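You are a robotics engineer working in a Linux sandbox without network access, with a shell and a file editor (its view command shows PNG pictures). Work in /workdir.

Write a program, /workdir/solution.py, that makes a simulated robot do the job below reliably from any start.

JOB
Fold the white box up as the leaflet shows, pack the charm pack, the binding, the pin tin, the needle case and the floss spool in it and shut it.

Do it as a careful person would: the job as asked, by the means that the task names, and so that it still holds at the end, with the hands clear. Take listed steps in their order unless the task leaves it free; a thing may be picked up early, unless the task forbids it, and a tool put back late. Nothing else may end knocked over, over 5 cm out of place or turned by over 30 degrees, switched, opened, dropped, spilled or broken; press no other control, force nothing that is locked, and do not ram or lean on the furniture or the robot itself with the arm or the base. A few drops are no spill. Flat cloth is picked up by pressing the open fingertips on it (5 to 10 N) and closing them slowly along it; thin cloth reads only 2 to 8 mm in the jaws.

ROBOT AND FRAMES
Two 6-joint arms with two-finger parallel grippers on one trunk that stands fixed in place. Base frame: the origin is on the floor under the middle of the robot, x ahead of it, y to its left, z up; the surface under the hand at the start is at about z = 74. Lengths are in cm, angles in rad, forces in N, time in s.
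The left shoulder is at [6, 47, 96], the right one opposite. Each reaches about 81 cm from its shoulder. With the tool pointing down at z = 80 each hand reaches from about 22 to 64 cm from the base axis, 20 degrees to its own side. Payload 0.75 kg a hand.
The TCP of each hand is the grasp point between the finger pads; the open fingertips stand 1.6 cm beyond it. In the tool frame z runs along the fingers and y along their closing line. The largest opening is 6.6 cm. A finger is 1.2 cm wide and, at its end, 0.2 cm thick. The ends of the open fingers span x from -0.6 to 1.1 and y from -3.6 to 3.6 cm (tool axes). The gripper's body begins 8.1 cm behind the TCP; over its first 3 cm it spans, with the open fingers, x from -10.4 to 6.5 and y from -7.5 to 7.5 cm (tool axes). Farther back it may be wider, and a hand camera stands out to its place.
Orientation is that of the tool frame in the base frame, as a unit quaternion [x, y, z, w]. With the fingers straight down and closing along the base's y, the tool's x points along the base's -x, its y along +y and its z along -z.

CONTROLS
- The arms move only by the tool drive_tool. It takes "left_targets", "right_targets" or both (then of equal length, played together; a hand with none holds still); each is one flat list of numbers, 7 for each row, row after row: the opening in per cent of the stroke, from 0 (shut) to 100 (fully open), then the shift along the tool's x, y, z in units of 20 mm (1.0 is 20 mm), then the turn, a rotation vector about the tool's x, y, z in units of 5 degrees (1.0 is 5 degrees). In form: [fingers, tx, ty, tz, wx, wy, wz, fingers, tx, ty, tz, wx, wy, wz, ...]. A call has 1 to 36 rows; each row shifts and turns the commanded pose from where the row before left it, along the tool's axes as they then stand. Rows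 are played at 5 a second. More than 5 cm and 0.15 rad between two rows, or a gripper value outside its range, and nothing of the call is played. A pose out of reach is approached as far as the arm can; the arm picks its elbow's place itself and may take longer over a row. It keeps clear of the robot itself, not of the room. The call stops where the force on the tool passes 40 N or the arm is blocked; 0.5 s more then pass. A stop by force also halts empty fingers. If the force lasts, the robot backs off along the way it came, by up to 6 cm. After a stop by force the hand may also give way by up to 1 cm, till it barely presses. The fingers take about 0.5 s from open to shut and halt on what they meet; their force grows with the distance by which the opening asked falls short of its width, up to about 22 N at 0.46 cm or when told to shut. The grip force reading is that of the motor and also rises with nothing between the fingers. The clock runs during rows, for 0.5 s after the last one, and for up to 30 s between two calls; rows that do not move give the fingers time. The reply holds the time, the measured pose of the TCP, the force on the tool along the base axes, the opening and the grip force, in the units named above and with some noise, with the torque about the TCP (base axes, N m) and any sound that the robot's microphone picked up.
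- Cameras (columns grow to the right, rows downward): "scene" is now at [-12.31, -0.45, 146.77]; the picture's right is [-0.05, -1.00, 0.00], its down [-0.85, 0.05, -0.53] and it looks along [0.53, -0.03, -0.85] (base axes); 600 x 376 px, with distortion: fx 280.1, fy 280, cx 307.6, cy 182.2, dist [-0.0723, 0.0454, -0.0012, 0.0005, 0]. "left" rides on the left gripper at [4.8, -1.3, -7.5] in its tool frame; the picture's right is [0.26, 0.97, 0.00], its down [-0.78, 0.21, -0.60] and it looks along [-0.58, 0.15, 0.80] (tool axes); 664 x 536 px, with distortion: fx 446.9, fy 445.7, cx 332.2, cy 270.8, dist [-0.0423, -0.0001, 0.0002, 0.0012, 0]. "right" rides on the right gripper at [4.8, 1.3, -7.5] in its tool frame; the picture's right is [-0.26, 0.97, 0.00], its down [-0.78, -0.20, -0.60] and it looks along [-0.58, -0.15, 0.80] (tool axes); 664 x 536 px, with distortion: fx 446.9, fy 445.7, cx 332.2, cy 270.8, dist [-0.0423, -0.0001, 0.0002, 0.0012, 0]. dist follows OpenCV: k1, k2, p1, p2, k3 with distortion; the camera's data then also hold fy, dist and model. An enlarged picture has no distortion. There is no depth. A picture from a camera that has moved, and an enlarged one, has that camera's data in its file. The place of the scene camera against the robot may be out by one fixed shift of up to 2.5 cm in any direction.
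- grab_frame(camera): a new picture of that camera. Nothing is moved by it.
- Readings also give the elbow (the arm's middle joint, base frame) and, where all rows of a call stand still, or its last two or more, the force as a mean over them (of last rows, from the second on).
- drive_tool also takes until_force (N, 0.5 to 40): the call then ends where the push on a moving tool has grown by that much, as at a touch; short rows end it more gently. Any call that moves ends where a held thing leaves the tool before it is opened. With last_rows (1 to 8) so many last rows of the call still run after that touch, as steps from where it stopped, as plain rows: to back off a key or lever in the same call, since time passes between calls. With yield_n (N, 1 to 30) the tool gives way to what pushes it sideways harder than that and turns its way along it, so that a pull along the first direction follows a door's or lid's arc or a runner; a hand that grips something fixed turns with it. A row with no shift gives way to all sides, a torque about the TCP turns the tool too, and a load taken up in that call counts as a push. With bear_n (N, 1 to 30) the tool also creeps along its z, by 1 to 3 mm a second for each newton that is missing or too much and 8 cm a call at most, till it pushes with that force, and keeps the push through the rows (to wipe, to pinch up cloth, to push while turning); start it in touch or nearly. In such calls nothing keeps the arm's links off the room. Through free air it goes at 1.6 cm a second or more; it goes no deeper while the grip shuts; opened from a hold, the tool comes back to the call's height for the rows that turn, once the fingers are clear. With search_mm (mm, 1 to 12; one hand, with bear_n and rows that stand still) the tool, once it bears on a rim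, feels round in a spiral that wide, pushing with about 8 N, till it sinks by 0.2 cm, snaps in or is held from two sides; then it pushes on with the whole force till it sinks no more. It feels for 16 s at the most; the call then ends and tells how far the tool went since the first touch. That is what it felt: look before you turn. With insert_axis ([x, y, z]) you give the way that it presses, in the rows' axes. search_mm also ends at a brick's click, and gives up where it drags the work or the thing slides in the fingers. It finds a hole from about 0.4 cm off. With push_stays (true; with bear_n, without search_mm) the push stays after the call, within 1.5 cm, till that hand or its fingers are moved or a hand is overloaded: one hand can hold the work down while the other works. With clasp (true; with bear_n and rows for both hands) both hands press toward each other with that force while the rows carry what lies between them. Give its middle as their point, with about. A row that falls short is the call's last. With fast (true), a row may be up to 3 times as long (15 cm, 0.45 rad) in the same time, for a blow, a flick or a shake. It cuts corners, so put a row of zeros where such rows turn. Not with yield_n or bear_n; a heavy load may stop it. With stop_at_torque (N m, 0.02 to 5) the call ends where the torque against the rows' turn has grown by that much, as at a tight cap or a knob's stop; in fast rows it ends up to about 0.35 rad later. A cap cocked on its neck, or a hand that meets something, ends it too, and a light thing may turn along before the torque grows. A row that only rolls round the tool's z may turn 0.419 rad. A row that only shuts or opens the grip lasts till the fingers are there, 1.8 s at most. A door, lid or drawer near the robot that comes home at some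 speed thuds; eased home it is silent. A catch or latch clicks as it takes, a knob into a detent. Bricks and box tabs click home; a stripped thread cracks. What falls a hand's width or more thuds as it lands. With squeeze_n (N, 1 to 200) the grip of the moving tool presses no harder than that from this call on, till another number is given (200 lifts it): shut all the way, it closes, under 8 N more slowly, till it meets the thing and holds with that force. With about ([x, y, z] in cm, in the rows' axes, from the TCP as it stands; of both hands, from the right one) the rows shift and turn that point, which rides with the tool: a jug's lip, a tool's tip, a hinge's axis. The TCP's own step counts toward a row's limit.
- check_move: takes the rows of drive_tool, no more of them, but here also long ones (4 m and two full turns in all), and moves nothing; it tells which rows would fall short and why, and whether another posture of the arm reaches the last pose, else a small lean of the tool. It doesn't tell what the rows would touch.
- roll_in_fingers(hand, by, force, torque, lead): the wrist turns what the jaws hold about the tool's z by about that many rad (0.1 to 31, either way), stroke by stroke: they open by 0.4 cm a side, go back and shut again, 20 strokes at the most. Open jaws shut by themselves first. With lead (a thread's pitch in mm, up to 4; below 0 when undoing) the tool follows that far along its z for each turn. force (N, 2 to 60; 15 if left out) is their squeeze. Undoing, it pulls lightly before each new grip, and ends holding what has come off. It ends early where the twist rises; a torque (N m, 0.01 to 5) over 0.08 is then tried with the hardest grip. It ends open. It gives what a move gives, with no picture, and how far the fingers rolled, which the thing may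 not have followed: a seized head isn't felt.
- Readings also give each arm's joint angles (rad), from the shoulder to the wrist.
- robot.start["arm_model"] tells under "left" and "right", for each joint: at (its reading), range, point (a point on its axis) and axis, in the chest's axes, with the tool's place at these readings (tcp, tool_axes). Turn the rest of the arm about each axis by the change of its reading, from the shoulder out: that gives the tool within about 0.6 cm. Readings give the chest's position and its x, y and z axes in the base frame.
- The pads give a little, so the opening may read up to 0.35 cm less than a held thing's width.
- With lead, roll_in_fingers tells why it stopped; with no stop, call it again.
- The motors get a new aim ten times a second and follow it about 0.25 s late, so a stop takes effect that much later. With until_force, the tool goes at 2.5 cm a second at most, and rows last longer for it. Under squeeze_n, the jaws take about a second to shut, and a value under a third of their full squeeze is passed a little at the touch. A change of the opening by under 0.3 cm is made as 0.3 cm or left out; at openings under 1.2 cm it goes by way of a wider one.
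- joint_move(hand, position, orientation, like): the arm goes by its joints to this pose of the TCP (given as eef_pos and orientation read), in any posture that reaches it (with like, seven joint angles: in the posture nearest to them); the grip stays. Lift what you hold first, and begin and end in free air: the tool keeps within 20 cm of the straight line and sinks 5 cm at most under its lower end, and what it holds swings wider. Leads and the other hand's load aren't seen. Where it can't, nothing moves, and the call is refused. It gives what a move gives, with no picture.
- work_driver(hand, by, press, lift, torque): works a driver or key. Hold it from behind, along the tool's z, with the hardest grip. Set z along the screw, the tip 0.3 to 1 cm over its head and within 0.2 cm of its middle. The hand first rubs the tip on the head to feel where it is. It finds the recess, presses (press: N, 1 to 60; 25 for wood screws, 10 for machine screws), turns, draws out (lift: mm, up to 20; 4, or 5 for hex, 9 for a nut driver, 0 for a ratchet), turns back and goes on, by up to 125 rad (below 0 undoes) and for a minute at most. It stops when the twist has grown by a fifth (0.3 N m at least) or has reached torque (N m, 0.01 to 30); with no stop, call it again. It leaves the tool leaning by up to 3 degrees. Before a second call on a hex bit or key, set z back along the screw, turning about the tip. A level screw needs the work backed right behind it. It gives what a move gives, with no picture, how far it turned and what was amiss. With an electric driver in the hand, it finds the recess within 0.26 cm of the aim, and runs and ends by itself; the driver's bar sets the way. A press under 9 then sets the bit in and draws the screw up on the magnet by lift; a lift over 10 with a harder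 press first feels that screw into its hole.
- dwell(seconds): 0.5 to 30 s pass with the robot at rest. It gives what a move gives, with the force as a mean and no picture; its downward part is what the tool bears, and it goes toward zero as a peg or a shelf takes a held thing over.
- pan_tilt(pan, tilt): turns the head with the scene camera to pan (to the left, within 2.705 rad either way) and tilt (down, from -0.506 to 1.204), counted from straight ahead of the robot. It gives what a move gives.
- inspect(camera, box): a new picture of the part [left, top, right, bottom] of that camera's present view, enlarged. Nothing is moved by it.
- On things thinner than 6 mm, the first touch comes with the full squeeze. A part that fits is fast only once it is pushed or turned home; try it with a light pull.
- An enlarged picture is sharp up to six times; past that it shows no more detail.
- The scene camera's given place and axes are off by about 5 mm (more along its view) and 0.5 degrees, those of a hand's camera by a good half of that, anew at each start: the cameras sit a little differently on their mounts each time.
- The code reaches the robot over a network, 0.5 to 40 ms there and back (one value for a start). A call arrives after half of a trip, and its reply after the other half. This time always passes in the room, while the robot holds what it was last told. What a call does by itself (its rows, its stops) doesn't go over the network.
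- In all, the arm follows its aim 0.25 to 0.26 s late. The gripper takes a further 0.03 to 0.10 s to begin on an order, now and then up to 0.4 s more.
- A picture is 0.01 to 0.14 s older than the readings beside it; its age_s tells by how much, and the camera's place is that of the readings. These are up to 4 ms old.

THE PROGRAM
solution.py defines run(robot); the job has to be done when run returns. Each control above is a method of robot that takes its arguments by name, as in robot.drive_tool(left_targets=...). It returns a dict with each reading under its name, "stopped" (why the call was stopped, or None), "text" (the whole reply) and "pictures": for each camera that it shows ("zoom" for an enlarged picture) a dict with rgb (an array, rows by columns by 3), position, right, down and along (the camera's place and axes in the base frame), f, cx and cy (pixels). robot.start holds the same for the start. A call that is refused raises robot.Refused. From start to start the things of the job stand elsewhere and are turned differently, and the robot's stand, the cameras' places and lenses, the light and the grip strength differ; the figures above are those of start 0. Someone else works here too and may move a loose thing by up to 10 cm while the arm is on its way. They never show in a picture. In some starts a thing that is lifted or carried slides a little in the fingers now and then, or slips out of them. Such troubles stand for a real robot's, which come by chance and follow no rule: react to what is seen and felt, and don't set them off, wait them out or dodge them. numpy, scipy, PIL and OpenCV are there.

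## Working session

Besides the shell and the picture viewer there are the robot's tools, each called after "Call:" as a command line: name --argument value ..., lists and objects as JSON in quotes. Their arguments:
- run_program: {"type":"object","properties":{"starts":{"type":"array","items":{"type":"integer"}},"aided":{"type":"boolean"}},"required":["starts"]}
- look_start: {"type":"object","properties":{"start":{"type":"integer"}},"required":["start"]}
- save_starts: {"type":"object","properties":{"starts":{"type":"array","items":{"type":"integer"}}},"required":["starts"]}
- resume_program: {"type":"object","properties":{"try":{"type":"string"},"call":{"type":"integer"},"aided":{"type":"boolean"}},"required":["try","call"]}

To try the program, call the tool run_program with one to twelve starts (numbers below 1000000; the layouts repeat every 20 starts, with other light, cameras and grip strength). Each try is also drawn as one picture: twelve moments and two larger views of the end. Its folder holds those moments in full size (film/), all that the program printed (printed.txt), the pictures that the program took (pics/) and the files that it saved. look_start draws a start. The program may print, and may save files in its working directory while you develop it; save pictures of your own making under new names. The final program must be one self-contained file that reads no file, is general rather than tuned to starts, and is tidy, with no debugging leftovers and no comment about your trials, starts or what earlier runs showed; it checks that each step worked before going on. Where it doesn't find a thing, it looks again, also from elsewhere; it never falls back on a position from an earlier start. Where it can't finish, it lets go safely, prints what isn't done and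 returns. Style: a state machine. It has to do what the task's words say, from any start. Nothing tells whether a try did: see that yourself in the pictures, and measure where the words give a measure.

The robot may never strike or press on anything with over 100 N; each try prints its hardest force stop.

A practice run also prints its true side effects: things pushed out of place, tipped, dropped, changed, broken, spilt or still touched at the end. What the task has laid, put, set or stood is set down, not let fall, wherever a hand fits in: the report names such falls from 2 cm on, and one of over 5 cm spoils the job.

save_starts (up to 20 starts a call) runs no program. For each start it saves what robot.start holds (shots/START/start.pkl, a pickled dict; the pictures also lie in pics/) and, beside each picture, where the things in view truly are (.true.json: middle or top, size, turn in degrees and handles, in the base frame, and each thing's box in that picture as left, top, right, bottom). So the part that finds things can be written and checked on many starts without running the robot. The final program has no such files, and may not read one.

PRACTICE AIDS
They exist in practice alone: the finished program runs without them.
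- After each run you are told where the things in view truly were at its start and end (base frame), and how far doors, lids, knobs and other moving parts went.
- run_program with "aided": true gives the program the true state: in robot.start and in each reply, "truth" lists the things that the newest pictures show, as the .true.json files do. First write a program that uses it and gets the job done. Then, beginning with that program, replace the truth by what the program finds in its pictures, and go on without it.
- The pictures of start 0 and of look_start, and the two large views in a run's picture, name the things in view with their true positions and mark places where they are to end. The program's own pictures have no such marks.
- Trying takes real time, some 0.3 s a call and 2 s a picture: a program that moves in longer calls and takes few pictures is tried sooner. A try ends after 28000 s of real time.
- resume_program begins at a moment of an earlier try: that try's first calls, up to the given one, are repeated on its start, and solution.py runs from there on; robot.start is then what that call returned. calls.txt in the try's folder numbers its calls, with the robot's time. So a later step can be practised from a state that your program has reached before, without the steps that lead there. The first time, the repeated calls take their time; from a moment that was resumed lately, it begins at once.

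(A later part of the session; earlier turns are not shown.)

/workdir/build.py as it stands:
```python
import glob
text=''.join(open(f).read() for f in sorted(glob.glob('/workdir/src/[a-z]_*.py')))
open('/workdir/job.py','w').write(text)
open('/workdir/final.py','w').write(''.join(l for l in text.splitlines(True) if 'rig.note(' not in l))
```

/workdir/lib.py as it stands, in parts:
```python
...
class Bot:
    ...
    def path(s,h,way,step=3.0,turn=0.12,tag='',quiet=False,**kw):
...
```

```bash
cd /workdir; cat src/f_lid.py src/g_pack.py
```

```text
# ---------------------------------------------------------------- working the lid

LID = 18.14  # from the lid's hinge to the ridge, where the tuck begins


def on_lid(slope, distance, off=HALF_CARD, back=None):
    """A point outside the lid when that points at the angle 'slope' and the back wall at the angle 'back'."""
    if back is None:
        back = np.interp(slope, [0, 20, 45, 114], [0, 13, 27, 90])
    return PANELS['back'].hinge + 4.8 * ray(back) + distance * ray(slope) + off * ray(slope - 90)


def on_tuck(slope, tuck, distance, off=HALF_CARD, back=None):
    return on_lid(slope, LID, 0, back) + distance * ray(slope + tuck) + off * ray(slope + tuck - 90)


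def astride(rear, front, flip):
    """The pose that has one fingertip at each of these points."""
    lean = np.degrees(np.arctan2(*(rear - front)[:0:-1]))
    return by_finger(rear, 1, lean, np.linalg.norm(rear - front), flip)


def lift_lid(hand, holder, last):
    """'holder' tips the box till the lid's end is off the table; the other hand slips a finger under it, swings
    the lid up to the slope 'last' and lets it back."""
    angle = hand.rig.box.angle
    first, foot, (grip, axes) = angle['back'] + angle['lid'], vec(0, -9.8, 0), holder.pose()
    tilt = max(8 - first / 2, 0)
    edge = foot + turn(U, tilt) @ (on_tuck(first, angle['tuck'], 3.9, 0, angle['back']) - foot) - 2.3 * UP

    def tipped(by, press):
        return Aim(foot + turn(U, by) @ (grip - foot), turn(U, by) @ axes, 0, [(-press * UP, grip)])

    def under(v, z, flip):
        return by_finger(edge + vec(0, v, z), 1, -55, OPEN, flip)

    def hooked(slope, flip):
        return by_finger(on_lid(slope, LID - 1), 1, np.interp(slope, [35, 100], [-55, -25]), OPEN, flip)

    flip = hand.best_way_round(lambda flip: [under(0, 0, flip), hooked(60, flip), hooked(last, flip)])
    holder.go(*[tipped(by, 2) for by in steps(0, tilt, 1.5)])
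    hand.fly(under(5.5, 8, flip), squeeze_n=200)
    hand.settle(under(5, -2.8, flip))
    hand.go(under(-3.5, -2.4, flip), hooked(max(first, 15), flip), step=1)
    holder.go(*[tipped(by, 2) for by in steps(tilt, 0, 1.5)], tipped(0, 10))
    hand.go(*[hooked(slope, flip) for slope in steps(max(first, 15), last, 4)])
    hand.rig.wait(10)
    hand.go(*[hooked(slope, flip) for slope in steps(last, 50, 5)])
    p, R = hand.pose()
    hand.fly(Aim(p - 9 * R[:, 2], R))


def fold_wing(hand, wing, last):
    """Takes a wing of the raised lid by its faces, at its upper end, and swings it round to the angle 'last'."""
    angle, side = hand.rig.box.angle, PANELS[wing].out
    slope = angle['back'] + angle['lid']
    hinge = on_lid(slope, 14.7, 0, angle['back']) + 8.58 * side

    def aim(bent, flip):
        out = side * cosd(bent) + ray(slope + 90) * sind(bent)
        tilt = np.interp(bent, [0, 140], [10, 30])
        return Aim(hinge + 2.7 * out,
                   grip_axes(flip * np.cross(out, ray(slope)), -ray(slope) * cosd(tilt) - out * sind(tilt)))

    flip = hand.best_way_round(lambda flip: [aim(bent, flip) for bent in (0, 50, 100, 150)])
    first = aim(angle[wing], flip)
    hand.fly(Aim(first.p + 12 * ray(slope) + 3 * side, first.R, 5))
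    take_hold(hand, first.p, first.R, 5, back=6)
    hand.go(*[aim(bent, flip) for bent in steps(angle[wing], last, 5)])
    hand.rig.wait(10)
    hand.go(*[aim(bent, flip) for bent in steps(last, 85, 5.5)])
    let_go(hand, 3, back=9)


def fold_tuck(hand, last):
    """Takes the tuck of the raised lid by its faces and bends it to the angle 'last'; the lid dips for that."""
    angle = hand.rig.box.angle
    first, back = angle['back'] + angle['lid'], angle['back']

    def aim(tuck, flip):
        dip = np.interp(first + tuck, [100, first + last], [0, max(first + last - 145, 0)])
        return by_finger(on_tuck(first - dip, tuck, 1.2, 0, back - dip / 2), 1, first - dip + tuck - 90, 0, flip)

    flip = hand.best_way_round(lambda flip: [aim(tuck, flip) for tuck in (0, 60, last)])
    take_hold(hand, *aim(angle['tuck'], flip)[:2], OPEN)
    hand.go(*[aim(tuck, flip) for tuck in steps(angle['tuck'], last, 5)])
    hand.rig.wait(8)
    hand.go(*[aim(tuck, flip) for tuck in steps(last, 60, 5)])
    let_go(hand, 4.5)


def swing_lid(hand, holder):
    """Hooks a finger under the lid's end and swings the lid over the tray and back, which sets its two creases.
    'holder' lets go of the front wall on the way."""
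    angle = hand.rig.box.angle
    first, tuck = angle['back'] + angle['lid'], angle['tuck']

    def hooked(slope, flip, gap=0, width=OPEN):
        tip = on_lid(slope, LID, HALF_CARD + gap) - np.interp(slope, [60, 100], [2.5, 1.9]) * ray(max(slope, 55))
        return by_finger(tip, 1, -35, width, flip)

    def caged(slope, flip, back=90):
        return astride(on_lid(slope, LID - 1.9, back=back), on_tuck(slope, tuck, 2.3, back=back), flip)

    flip = hand.best_way_round(lambda flip: [hooked(20, flip), hooked(70, flip), caged(115, flip), caged(165, flip)])
    start = hooked(max(first - 4, 12), flip, 0.5)
    hand.fly(start._replace(p=start.p - 7 * start.R[:, 2] + 2 * V), start._replace(p=start.p + 2 * V), squeeze_n=200)
    hand.settle(start)
    hand.go(*[hooked(slope, flip) for slope in steps(first, 120, 4)])
    hand.go(*[hooked(120, flip, 0, width) for width in steps(OPEN, caged(122, flip).width, 0.5)], caged(122, flip),
            squeeze_n=5)
    let_go(holder, 2.5, back=3.5)
    holder.fly(Aim(holder.pose()[0] + vec(0, -10, 2), holder.pose()[1]))
    hand.rig.park(holder)
    hand.go(*[caged(slope, flip) for slope in steps(122, 165, 3)], squeeze_n=200)
    hand.rig.wait(15)
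    hand.go(*[caged(slope, flip, slope / 2 + 5) for slope in steps(165, 110, 4)])
    p, R = hand.pose()
    hand.fly(Aim(p + vec(0, 2, 2), R), Aim(p + vec(0, 6, 8), R, OPEN))


def shut_lid(left, right, bend):
    """The left hand lays the lid over and then backs the box; the right one takes the ridge between its
    fingertips, bends the tuck to the angle 'bend', leads it in behind the front wall and presses the lid home."""
    rig, angle = left.rig, left.rig.box.angle
    back, first, tuck = angle['back'], angle['back'] + angle['lid'], angle['tuck']
    behind, held = upright(90, 45, -90), 163
    flip = right.best_way_round(lambda flip: [by_finger(vec(0, -9, 6), 1, lean, 0, flip) for lean in (10, 40)])

    def on_top(slope, gap=0):
        p = on_lid(slope, 4.5, 0.35 + gap, np.interp(slope, [first, 150, 165], [back, 85, 88]))
        return Aim(p, behind, OPEN, [(np.interp(slope, [first, 165], [0, 4]) * ray(slope + 90), p)])

    def fingertips(slope, bent):
        return on_lid(slope, LID - 2.3, back=89), on_tuck(slope, bent, 2.6, back=89)

    stop = by_finger(vec(0, -10.1, 3), 1, 42, 0, flip)
    right.fly(stop._replace(p=stop.p + vec(0, -3, 6)), squeeze_n=200)
    right.settle(stop)
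    start = on_top(first, 1.2)
    left.fly(start._replace(p=start.p + vec(0, 12, 20)), start._replace(p=start.p + vec(0, 6, 2)), squeeze_n=200)
    left.settle(start)
    left.go(*[on_top(slope) for slope in steps(first, 160, 3)])
    rig.note('over')
    above = astride(*fingertips(held, tuck), flip)
    right.fly(stop._replace(p=stop.p + vec(0, -4, 2)), Aim(above.p + vec(0, -8, 5), above.R, above.width),
              Aim(above.p + vec(0, 1, 5), above.R))
    right.settle(above)
    rig.note('caged')
    backstop = vec(0, 10.3, 3.7)
    left.fly(Aim(left.pose()[0] + vec(0, 1, 1.5), behind), Aim(vec(0, 12.5, 7.5), behind), Aim(backstop + 1.5 * V, behind))
    left.settle(Aim(backstop, behind))
    rig.note('backed')
    shift = (left.pose()[0] - backstop) * V
    right.go(*[astride(*(fingertips(held, bent) + shift), flip) for bent in steps(tuck, bend - 8, 6)])
    for _ in range(4):
        short = (left.pose()[0] - backstop + fingertips(held, bend)[1] - right.fingertip(-V))[1]
        rig.note(f'short {short:.2f} tips {right.fingertip(V).round(1)} {right.fingertip(-V).round(1)}')
        if short < 0.15:
            break
        shift = shift + (0.7 * short - 0.3) * V
        right.go(astride(*(fingertips(held, bend) + shift), flip))
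    right.go(*[astride(*(fingertips(slope, bend) + shift), flip) for slope in steps(held, 169.5, 1)])
    rig.note(f'lowered {right.fingertip(V).round(1)} {right.fingertip(-V).round(1)}')
    rear, front = fingertips(169.5, bend) + shift
    for rear_z, front_v, front_z in ((7.0, 0, 5.6), (6.4, -0.5, 5.7), (6.2, -3, 5.7), (5.0, -3.3, 4.4)):
        way = np.linspace([rear, front], [(*rear[:2], rear_z), (0, shift[1] - 8.5 + front_v, front_z)], 5)[1:]
        right.go(*[astride(*tips, flip) for tips in way])
        rear, front = way[-1]
        rig.note(f'{right.fingertip(V).round(1)} {right.fingertip(-V).round(1)}')
    right.go(*[astride(rear, front, flip)._replace(pushes=[(-6 * UP, rear)])] * 3)
    rig.note(f'pressed {right.fingertip(V).round(1)}')
    rig.wait(15)
    left.fly(Aim(backstop + 3 * V, behind), Aim(vec(0, 15, 12), behind))
    lift_off(right, 12)


# ---------------------------------------------------------------- the things to pack

# Logarithms of red over green and of blue over green.
COLOURS = {'grey': (-0.04, 0.02), 'beige': (0.09, -0.17), 'wood': (0.2, -0.45), 'orange': (0.29, -1.1),
           'pink': (0.6, 0.16), 'red': (1.0, 0), 'blue': (-0.28, 0.42), 'green': (-0.5, -0.4)}

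# A way that a thing may lie: the colour at the rim of its top, whether its sides have that colour too, its width
# between the fingers, its length (none if it is round) and its height.
Shape = namedtuple('Shape', 'colour sides width length height')
# 'level' is the height at which the sight line to the patch of its colour meets its axis, 'patch' the area of
# that patch, and 'spot' its place in the box.
Thing = namedtuple('Thing', 'colour level patch spot shapes')
THINGS = {
    'charm pack': Thing('orange', 1.8, 14, (-3.6, 2.8), [Shape('orange', False, 5.25, 5.25, 1.8)]),
    'binding': Thing('pink', 1.4, 28, (3.7, 2.6), [Shape('pink', True, 5.0, None, 2.2)]),
    'pin tin': Thing('blue', 1.1, 13, (-4.4, -3.5), [Shape('blue', True, 4.9, None, 1.9)]),
    'needle case': Thing('green', 0.8, 21, (5.3, -3.6), [Shape('green', True, 2.8, 5.6, 1.7)]),
    'floss spool': Thing('red', -0.3, 1.8, (0.8, -4.3), [Shape('white', False, 3.2, None, 2.4),
                                                         Shape('red', False, 2.7, 2.0, 1.6)]),
}


def colour_map(view, colour):
    """A picture that is higher by 1 where that colour shows than around it."""
    level = np.log(cv2.GaussianBlur(view.rgb.astype(np.float32), (0, 0), 1) + 4)
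    if colour == 'white':
        return level[..., 2] / 0.3
    tint = level[..., ::2] - level[..., 1:2]
    nearest = np.argmin([((tint - np.float32(own)) ** 2).sum(2) for own in COLOURS.values()], 0)
    return ((nearest == list(COLOURS).index(colour)) & (level.max(2) > 3.4)).astype(np.float32)


def sample(picture, view, points):
    pixels = view.project(points)
    return map_coordinates(picture, [pixels[..., 1], pixels[..., 0]], order=1)


def spot_thing(thing, view, low, high):
    """The place between these corners where a patch of the thing's colour shows best, and its share of the
    area that it should have."""
    cell, shape = 0.25, thing.shapes[0]
    points = np.stack(np.meshgrid(*(np.arange(a, b, cell) for a, b in zip(low, high)), TABLE + 0.5 + thing.level), -1)
    plan = sample(colour_map(view, thing.colour), view, points[:, :, 0])
    radius = np.hypot(*np.mgrid[-24:25, -24:25]) * cell - max(shape.width, shape.length or 0) / 2
    area = cv2.filter2D(plan, -1, np.interp(radius, [-2, 0.7, 1.3, 2.2, 2.8], [1.1, 0.9, -1, -1, 0])) * cell ** 2
    best = np.unravel_index(area.argmax(), area.shape)
    return points[best][0, :2], area[best] / thing.patch


def shape_rim(shape):
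    """Points round the shape, and the directions outward there."""
    if shape.length is None:
        out = np.array([(cosd(a), sind(a), 0) for a in range(0, 360, 9)])
        return out * shape.width / 2, out
    out = np.repeat([U, V, -U, -V], 10, 0)
    along = np.cross(UP, out) * np.tile(np.linspace(-0.85, 0.85, 10), 4)[:, None]
    return (out + along) * [shape.width / 2, shape.length / 2, 0], out


def fit_shape(shape, view, near):
    """How well the shape shows near that place, the middle of its foot and the bearing of its width."""
    picture, (rim, out) = colour_map(view, shape.colour), shape_rim(shape)
    best = 0, vec(*near, TABLE + 0.6), 0
    for reach, step, rise, swing, margins in ((3.5, 0.35, 0, 90, [0.35]), (0.4, 0.08, 0.8, 10, [0.06, 0.2])):
        _, foot, bearing = best
        grid, best = np.arange(-reach, reach + step / 2, step), (0, foot, bearing)
        feet = foot + np.stack(np.meshgrid(grid, grid, np.arange(-rise, rise + 0.1, 0.2)), -1).reshape(-1, 1, 3)
        for yaw in np.linspace(-swing, swing, 21) + bearing if shape.length else [0]:
            R = turn(UP, yaw)
            side_shows = shape.sides & (((view.eye - foot - rim @ R.T) * (out @ R.T)).sum(1) > 0)
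            edge = feet + rim @ R.T + shape.height * ~side_shows[:, None] * UP
            score = np.mean([np.clip(sample(picture, view, edge - m * out @ R.T)
                                     - sample(picture, view, edge + m * out @ R.T), 0, 1) for m in margins], (0, 2))
            if score.max() > best[0]:
                best = score.max(), feet[score > score.max() - 0.02, 0].mean(0), yaw
    return best


def find_things(rig):
    """The places of the things; what the scene camera does not show is sought with the right hand's."""
    low, high, places = (22, -32), (62, 24), {}

    def views():
        yield rig.zoom(np.array([(x, y, TABLE) for x in (low[0], high[0]) for y in (low[1], high[1])]), 0)
        for x, y, yaw in ((36, 3, 0), (36, -12, 0), (42, 0, -90)):
            rig.right.visit(x, y, 23, upright(yaw, 10, 60))
            yield rig.right.look()[0]

    for view in views():
        for name in THINGS.keys() - places.keys():
            place, share = spot_thing(THINGS[name], view, low, high)
            if share > 0.4:
                places[name] = place
        if len(places) == len(THINGS):
            break
    return places


def leaning(hand, p, yaw, lean):
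    """The pose at p with the hand turned to that bearing and leaning at least that much toward its camera."""
    for lean in steps(lean - 2, 44, 2):
        if hand.reaches(Aim(p + 1.5 * V + 7 * UP, upright(yaw, lean, yaw + 180))):
            break
    return Aim(p, upright(yaw, lean, yaw + 180)), lean


def pick_up(hand, thing, near, others):
    """Looks at the thing from close by and takes it. Gives its shape, the lean of the hand and the offset from
    the fingertips to its foot in the tool's axes, or nothing if that did not work."""
    box = hand.rig.box
    lean = leaning(hand, vec(*thing.spot, 1), -90, 8)[1]
    above, _ = leaning(hand, box.inside(vec(*near, TABLE + 1.5)), -90, 18)
    hand.fly(Aim(above.p - 9 * above.R[:, 2] + 2 * above.R[:, 0], above.R, OPEN), squeeze_n=200)
    view = hand.look()[0]
    (score, foot, bearing), shape = max(((fit_shape(shape, view, near), shape) for shape in thing.shapes),
                                        key=lambda fit: fit[0][0])
    hand.rig.note(f'score {score:.2f} foot {foot.round(2)} bearing {bearing:.0f} lean {lean:.0f}')
    if score < 0.45:
        return None
    foot = box.inside(foot)
    foot[2] = np.clip(foot[2], 0, 0.8)
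    width = min(shape.width + 2, OPEN)

    def awkward(yaw):
        tips = foot + np.outer([-0.5, 0.5], width * upright(yaw)[:, 1])
        room = min([np.linalg.norm(box.outside(tips)[:, :2] - other, axis=1).min() for other in others] + [4.2])
        return abs(yaw + 90) / 90 - 2 * room + 9 * (yaw + box.place[2] < -108)

    stride = 15 if shape.length is None else 90 if shape.length == shape.width else 180
    first = 0 if shape.length is None else (bearing - box.place[2] - 90) % stride
    yaw = min(np.arange(first - 180, 90, stride), key=awkward)
    R = upright(yaw, lean, yaw + 180)
    p = foot + 0.65 * UP + 0.25 * upright(yaw)[:, 0]
    hand.settle(Aim(p + 3.2 * UP, R, width))
    hand.go(*[Aim(p, R)] * 3, step=0.8)
    if hand.pose()[0][2] < p[2] + 0.6 and hand.go(Aim(p, R, shape.width), *[Aim(p, R, 0)] * 4):
        if abs(hand.width - shape.width) < 0.7:
            p, R = hand.pose()
            return shape, lean, (foot - p) @ R * [1, 0, 1]
    let_go(hand, width, back=8)
    return None


def put_in(hand, spot, shape, lean, offset):
    """Carries what the hand holds over the wall and sets it down at its spot."""
    start, R = hand.pose(), upright(-90, lean, 90)
    p = vec(*spot, 2 * HALF_CARD + 0.1) - R @ offset
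    over = 6 * UP
    if (hand.go(Aim(start[0] + UP, start[1]), Aim(start[0] * [1, 1, 0] + p * UP + over, start[1]), step=1.2)
            and hand.settle(Aim(p + over, R)) and hand.settle(Aim(p + 2.6 * UP, R))):
        hand.go(Aim(p, R), *[Aim(p, R, None, [(-4 * UP, p)])] * 3, step=0.7)
    let_go(hand, min(hand.width + 0.9, OPEN), back=7)
```

```bash
cd /workdir; cat src/h_job.py; cat replay.py; cat devvis.py; cat show.py
```

```text
# ---------------------------------------------------------------- the job

class Job:
    """The state machine. Each state does one thing, checks it, and returns the state that comes next."""

    def __init__(self, robot):
        self.rig = Rig(robot)
        self.left, self.right = self.rig.left, self.rig.right
        self.tries = {}
        self.overbend = {}
        self.folded = set()

    @property
    def angle(self):
        return self.rig.box.angle

    def attempt(self, what, most):
        """Counts a try at something and gives up when there have been too many."""
        self.tries[what] = self.tries.get(what, 0) + 1
        if self.tries[what] > most:
            raise Trouble(f'could not {what}')
        return self.tries[what]

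    def inspect_box(self, *cases):
        self.rig.park(self.left)
        self.rig.look(*cases)

    def bring(self, place, slack):
        """Moves the box to a place where the hands reach what comes next, unless it lies near enough."""
        walls = [side for side in ('right side', 'left side') if self.angle[side] > 75]
        for _ in range(4):
            if np.abs((self.rig.box.place - place) * [1, 1, bool(walls) / 3]).max() < slack:
                return
            if walls:
                carry(self.left, walls[0], place)
            else:
                slide(self.left, place)
            self.inspect_box()
        raise Trouble('could not move the box')

    def stands(self, crease, wanted):
        """Whether that crease has been seen to stay at the wanted angle."""
        if self.angle[crease] >= wanted:
            self.folded.add(crease)
        return crease in self.folded

    def find_blank(self):
        pan = 0.1 + 0.1 * self.attempt('find the blank', 4)
        for hand in (self.right, self.left):
            self.rig.park(hand)
        return self.fold_sides if self.rig.find_blank(pan) and self.rig.calibrate() else self.find_blank

    def crease(self, name, along, wanted, last):
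        """Gives a flap one more stroke."""
        self.attempt(f'fold the {name}', 12)
        before = self.angle[name]
        if before > wanted - 12:
            self.overbend[name] = self.overbend.get(name, 0) + 4
        Stroke(self.left, name, along).run(last + self.overbend.get(name, 0))
        windows = {name: (max(before - 6, 0), before + 45 if before < 28 else 112)}
        if 'side' in name and before > 30:
            windows.update({name.replace('side', ear): (-55, 5) for ear in ('front ear', 'back ear')})
        self.inspect_box(windows)

    def fold_sides(self):
        for name, place, slack in (('left side', (44.5, 21, -3), 4), ('right side', (39.5, 21.5, -3), 3)):
            if not self.stands(name, 86):
                self.bring(place, slack)
                self.crease(name, 0 * V, 86, 151)
                return self.fold_sides
        return self.fold_front_ears

    def fold_ear(self, ear, wanted):
        last = 148 + 6 * (self.attempt(f'fold the {ear}', 4) - 1)
        fold_ear(self.left, ear, last)
        self.rig.park(self.left)

    def fold_front_ears(self):
        for ear, u in (('left front ear', 6), ('right front ear', -6)):
            if not self.stands(ear, 76):
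                self.bring((36, 20.5, -3), 1.0)
                press_on(self.right, vec(u, -13.6, 0), upright(90, 30, 90), 14, 0)
                self.fold_ear(ear, 76)
                lift_off(self.right)
                self.rig.park(self.right)
                self.rig.look({ear: (self.angle[ear] - 5, 105)})
                return self.fold_front_ears
        return self.raise_front

    def raise_front(self):
        if self.angle['front'] > 30:
            return self.lock_front
        self.bring((36, 20.5, -3), 1.0)
        if self.angle['top'] + self.angle['inner'] < 9:
            self.attempt('lift the edge of the inner wall', 6)
            Stroke(self.left, 'inner', 0 * U).run(0)
            self.inspect_box({'inner': (0, 40)})
        else:
            self.attempt('raise the front wall', 4)
            press_on(self.left, vec(0, 6, 0), upright(90, 15, -90), 12, OPEN)
            raise_front_flap(self.right)
            self.rig.park(self.right)
            lift_off(self.left)
            self.inspect_box({'front': (0, 70), 'inner': (5, 50)})
        return self.raise_front

    def lock_front(self):
        self.attempt('lock the front wall', 4)
        self.bring((33.7, 12, -4), 1.0)
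        press_on(self.left, vec(0, 6, 0), upright(90, 15, -90), 16, OPEN)
        locked = roll_inner_wall(self.right)
        self.rig.park(self.right)
        lift_off(self.left)
        if locked:
            self.angle.update(front=90, top=80, inner=100)
            self.inspect_box()
            return self.fold_back_ears
        self.angle.update(top=50)
        self.inspect_box({'front': (40, 92), 'inner': (10, 125)})
        return self.lock_front

    def fold_back_ears(self):
        for ear in ('left back ear', 'right back ear'):
            if not self.stands(ear, 76):
                self.bring((35, 13, -15), 1.5)
                hold_front(self.right)
                self.fold_ear(ear, 76)
                let_go(self.right, 3.5)
                self.rig.park(self.right)
                self.rig.look({ear: (self.angle[ear] - 5, 105)})
                return self.fold_back_ears
        return self.raise_back

    @property
    def slope(self):
        return self.angle['back'] + self.angle['lid']

    def inspect_lid(self, flaps):
        """Frees the box and looks at it, wherever the lid may have come to stand."""
        if self.right.opening == 0:
            let_go(self.right, 3.5)
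        self.rig.park(self.right)
        self.inspect_box(*[{'back': back, 'lid': lid, **flaps} for back, lid in (
            ((-2, 25), (-2, 30)), ((28, 55), (0, 30)), ((38, 65), (33, 65)))])

    def raise_back(self):
        if self.slope > 35:
            return self.fold_wings
        self.attempt('raise the back wall', 4)
        self.bring((34.8, 11.8, -5), 1.2)
        hold_front(self.right)
        lift_lid(self.left, self.right, 130)
        self.inspect_lid({'tuck': (self.angle['tuck'] - 10, self.angle['tuck'] + 15)})
        return self.raise_back

    def fold_wings(self):
        for wing in ('left wing', 'right wing'):
            if not self.stands(wing, 78):
                last = 150 + 5 * (self.attempt(f'fold the {wing}', 4) - 1)
                hold_front(self.right)
                fold_wing(self.left, wing, last)
                self.inspect_lid({wing: (self.angle[wing] - 5, 105), 'tuck': (-25, 10)})
                return self.raise_back
        return self.fold_tuck

    def fold_tuck(self):
        if self.stands('tuck', 48):
            return self.set_lid
        last = 112 + 8 * (self.attempt('fold the tuck', 4) - 1)
        hold_front(self.right)
        fold_tuck(self.left, last)
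        self.inspect_lid({'tuck': (self.angle['tuck'] - 10, 80)})
        return self.set_lid if self.stands('tuck', 48) else self.raise_back

    def set_lid(self):
        if self.slope > 85:
            return self.pack
        self.attempt('crease the hinge of the lid', 4)
        hold_front(self.right)
        swing_lid(self.left, self.right)
        self.inspect_lid({'tuck': (self.angle['tuck'] - 10, self.angle['tuck'] + 15)})
        return self.set_lid

    def pack(self):
        self.rig.park(self.right)
        self.inspect_box()
        places = find_things(self.rig)
        self.rig.note(' '.join(f"{n[:5]}{self.rig.box.inside(vec(*p, 0))[:2].round(1)}" for n, p in places.items()))
        for name, thing in THINGS.items():
            if name not in places:
                self.attempt(f'find the {name}', 3)
                return self.pack
            if np.linalg.norm(self.rig.box.inside(vec(*places[name], TABLE))[:2] - thing.spot) > 1.8:
                self.attempt(f'pack the {name}', 6)
                hold = pick_up(self.right, thing, places.pop(name), places.values())
                if hold:
                    put_in(self.right, thing.spot, *hold)
                return self.pack
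        return self.shut

    def shut(self):
        self.attempt('shut the lid', 4)
        shut_lid(self.left, self.right, 98)
        self.rig.park(self.right)
        self.rig.park(self.left)
        self.rig.wait(20)
        self.rig.look({'back': (84, 92), 'lid': (75, 95)}, {'back': (50, 80), 'lid': (40, 70)})
        return None if self.angle['back'] + self.angle['lid'] > 174 else self.shut

    def give_up(self):
        for hand in (self.left, self.right):
            if hand.pose()[0][2] < 8:
                let_go(hand, min(hand.width + 2, OPEN))
            self.rig.park(hand)

    def run(self):
        state = self.find_blank
        try:
            while state:
                state = state()
            print('The box is folded, packed and shut.')
        except (Trouble, self.rig.robot.Refused) as trouble:
            print(f'Not done, from the step {state.__name__} on: {trouble}')
            self.give_up()


def run(robot):
    Job(robot).run()
"""Offline replay of looks."""
from devvis import *
import pickle, glob, os, sys
np.set_printoptions(precision=2,suppress=True,linewidth=200)
def looks(run):
    for d in sorted(glob.glob(f'/workdir/runs/{run}*')):
        if not os.path.exists(d+'/looks.pkl'): continue
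        Z=sorted(glob.glob(d+'/pics/*_zoom.png'),key=lambda f:int(os.path.basename(f).split('_')[0])); C=[int(l.split()[0]) for l in open(d+'/calls.txt') if 'inspect' in l]
        for L in pickle.load(open(d+'/looks.pkl','rb')):
            k=L['zooms'] if 'zooms' in L else sum(c<=L['n'] for c in C)
            k+=not os.path.exists(d+'/pics/000_scene.png')
            if k>len(Z): continue
            f=Z[k-1]
            if os.path.exists(f): L['f']=f; yield L
def view(L):
    v=J.View(load(L['f'])); v.eye,v.axes=J.displaced((v.eye,v.axes),L['err']); return v
import json, numpy as np, cv2
from PIL import Image
from vis import load
import job as J
def draw(box,view,scale=1):
    im=cv2.resize(view.rgb,None,fx=scale,fy=scale,interpolation=cv2.INTER_CUBIC) if scale!=1 else view.rgb.copy()
    idx,sh,P,N=J.edges_of(box,view); px=view.project(P); f,ok=view.nearest(px,N,2); s=view.shows(px)
    for p,o,v in zip(px,ok,s):
        if np.abs(p).max()<3000: cv2.circle(im,tuple(int(round((x+0.5)*scale-0.5)) for x in p),1,(0,255,0) if o else (255,0,0) if v else (0,0,255),-1)
    return im
def grid(ims,out,cols=2,scale=1):
    h=max(i.shape[0] for i in ims); w=max(i.shape[1] for i in ims); W=np.zeros((h*((len(ims)+cols-1)//cols),w*cols,3),np.uint8)
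    for k,i in enumerate(ims): W[k//cols*h:k//cols*h+i.shape[0],k%cols*w:k%cols*w+i.shape[1]]=i
    if scale!=1: W=cv2.resize(W,None,fx=scale,fy=scale,interpolation=cv2.INTER_AREA)
    Image.fromarray(W).save(out)
"""python3 show.py RUN [from to] : digest or a range of calls"""
import sys,re,glob
for d in sorted(glob.glob(f'/workdir/runs/{sys.argv[1]}*')):
    L=open(d+'/log.txt').read().split('\n'); print('#####',d[14:])
    if len(sys.argv)>2:
        n=0
        for l in L:
            m=re.match(r'\[(\d+)\]',l); n=int(m.group(1)) if m else n
            if int(sys.argv[2])<=n<=int(sys.argv[3]) and not re.search(r'(inspect_box|look):\d+',l): print(re.sub(r'\s+',' ',re.sub(r':\d+','',l)).replace('[ ','[').replace(' ]',']')[:170])
        continue
    out=""; e0=(0,0,0); state=None; ang={}; peak={}; n=0
    for l in L:
        m=re.match(r'== (\w+) @(\d+)',l)
        if m:
            if m.group(1)!=state: state=m.group(1); out+=f'\n{state}:'
            out+=f' @{m.group(2)}'; peak={}
        elif l.startswith('['):
            n=int(re.match(r'\[(\d+)',l).group(1))
            for k,v in re.findall(r'(\w+)=(-?\d+) ',l.split('|')[-1]+' '): peak[k]=max(peak.get(k,-99),int(v))
            if 'STOP' in l: x=re.search(r'at (\d+) N',l); out+=f" !{n}{'F' if 'force' in l else 'H' if 'held' in l else '?'}"
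            if 'heard' in l: out+=' '+re.search(r'heard: ([^|]*)',l).group(1).strip()
            if 'carry' in l or 'slide' in l: out+=' mv'
        elif 'LOOK' in l:
            e=[float(x) for x in re.search(r'err=\[(.*?)\]',l).group(1).split()]
            A={k:(int(v),int(x)) for k,v,x in re.findall(r'(\w+)=(-?\d+)\(([-+]\d+)\)',l)}
            for k,(v,x) in A.items():
                if abs(v-x-ang.get(k,(0,0))[0]+ang.get(k,(0,0))[1])>2 or abs(x-ang.get(k,(0,0))[1])>3: out+=f" {k}{v-x}({x:+d})"+(f"^{peak[k]}" if peak.get(k,0)>v-x+8 else '')
            ang=A
            if max(abs(e[0]-e0[0]),abs(e[1]-e0[1]),abs(e[2]-e0[2])/4)>0.25: out+=f" E{e[0]:.1f},{e[1]:.1f},{e[2]:.1f}"; e0=e
        elif 'IK miss' in l: out+=f' IK{n+1}'
        elif l.startswith('   #'): out+=' ['+l[5:]+']'
        elif l.startswith(('job.','== END')) or 'Error' in l: out+='\n'+l
    print(out.strip())
```

```bash
cd /workdir; python3 build.py; cat > solution.py <<'E'
import sys; sys.path.insert(0,'/workdir')
import dev
def run(robot): dev.run(robot)
E
```

```text
(no output)
```

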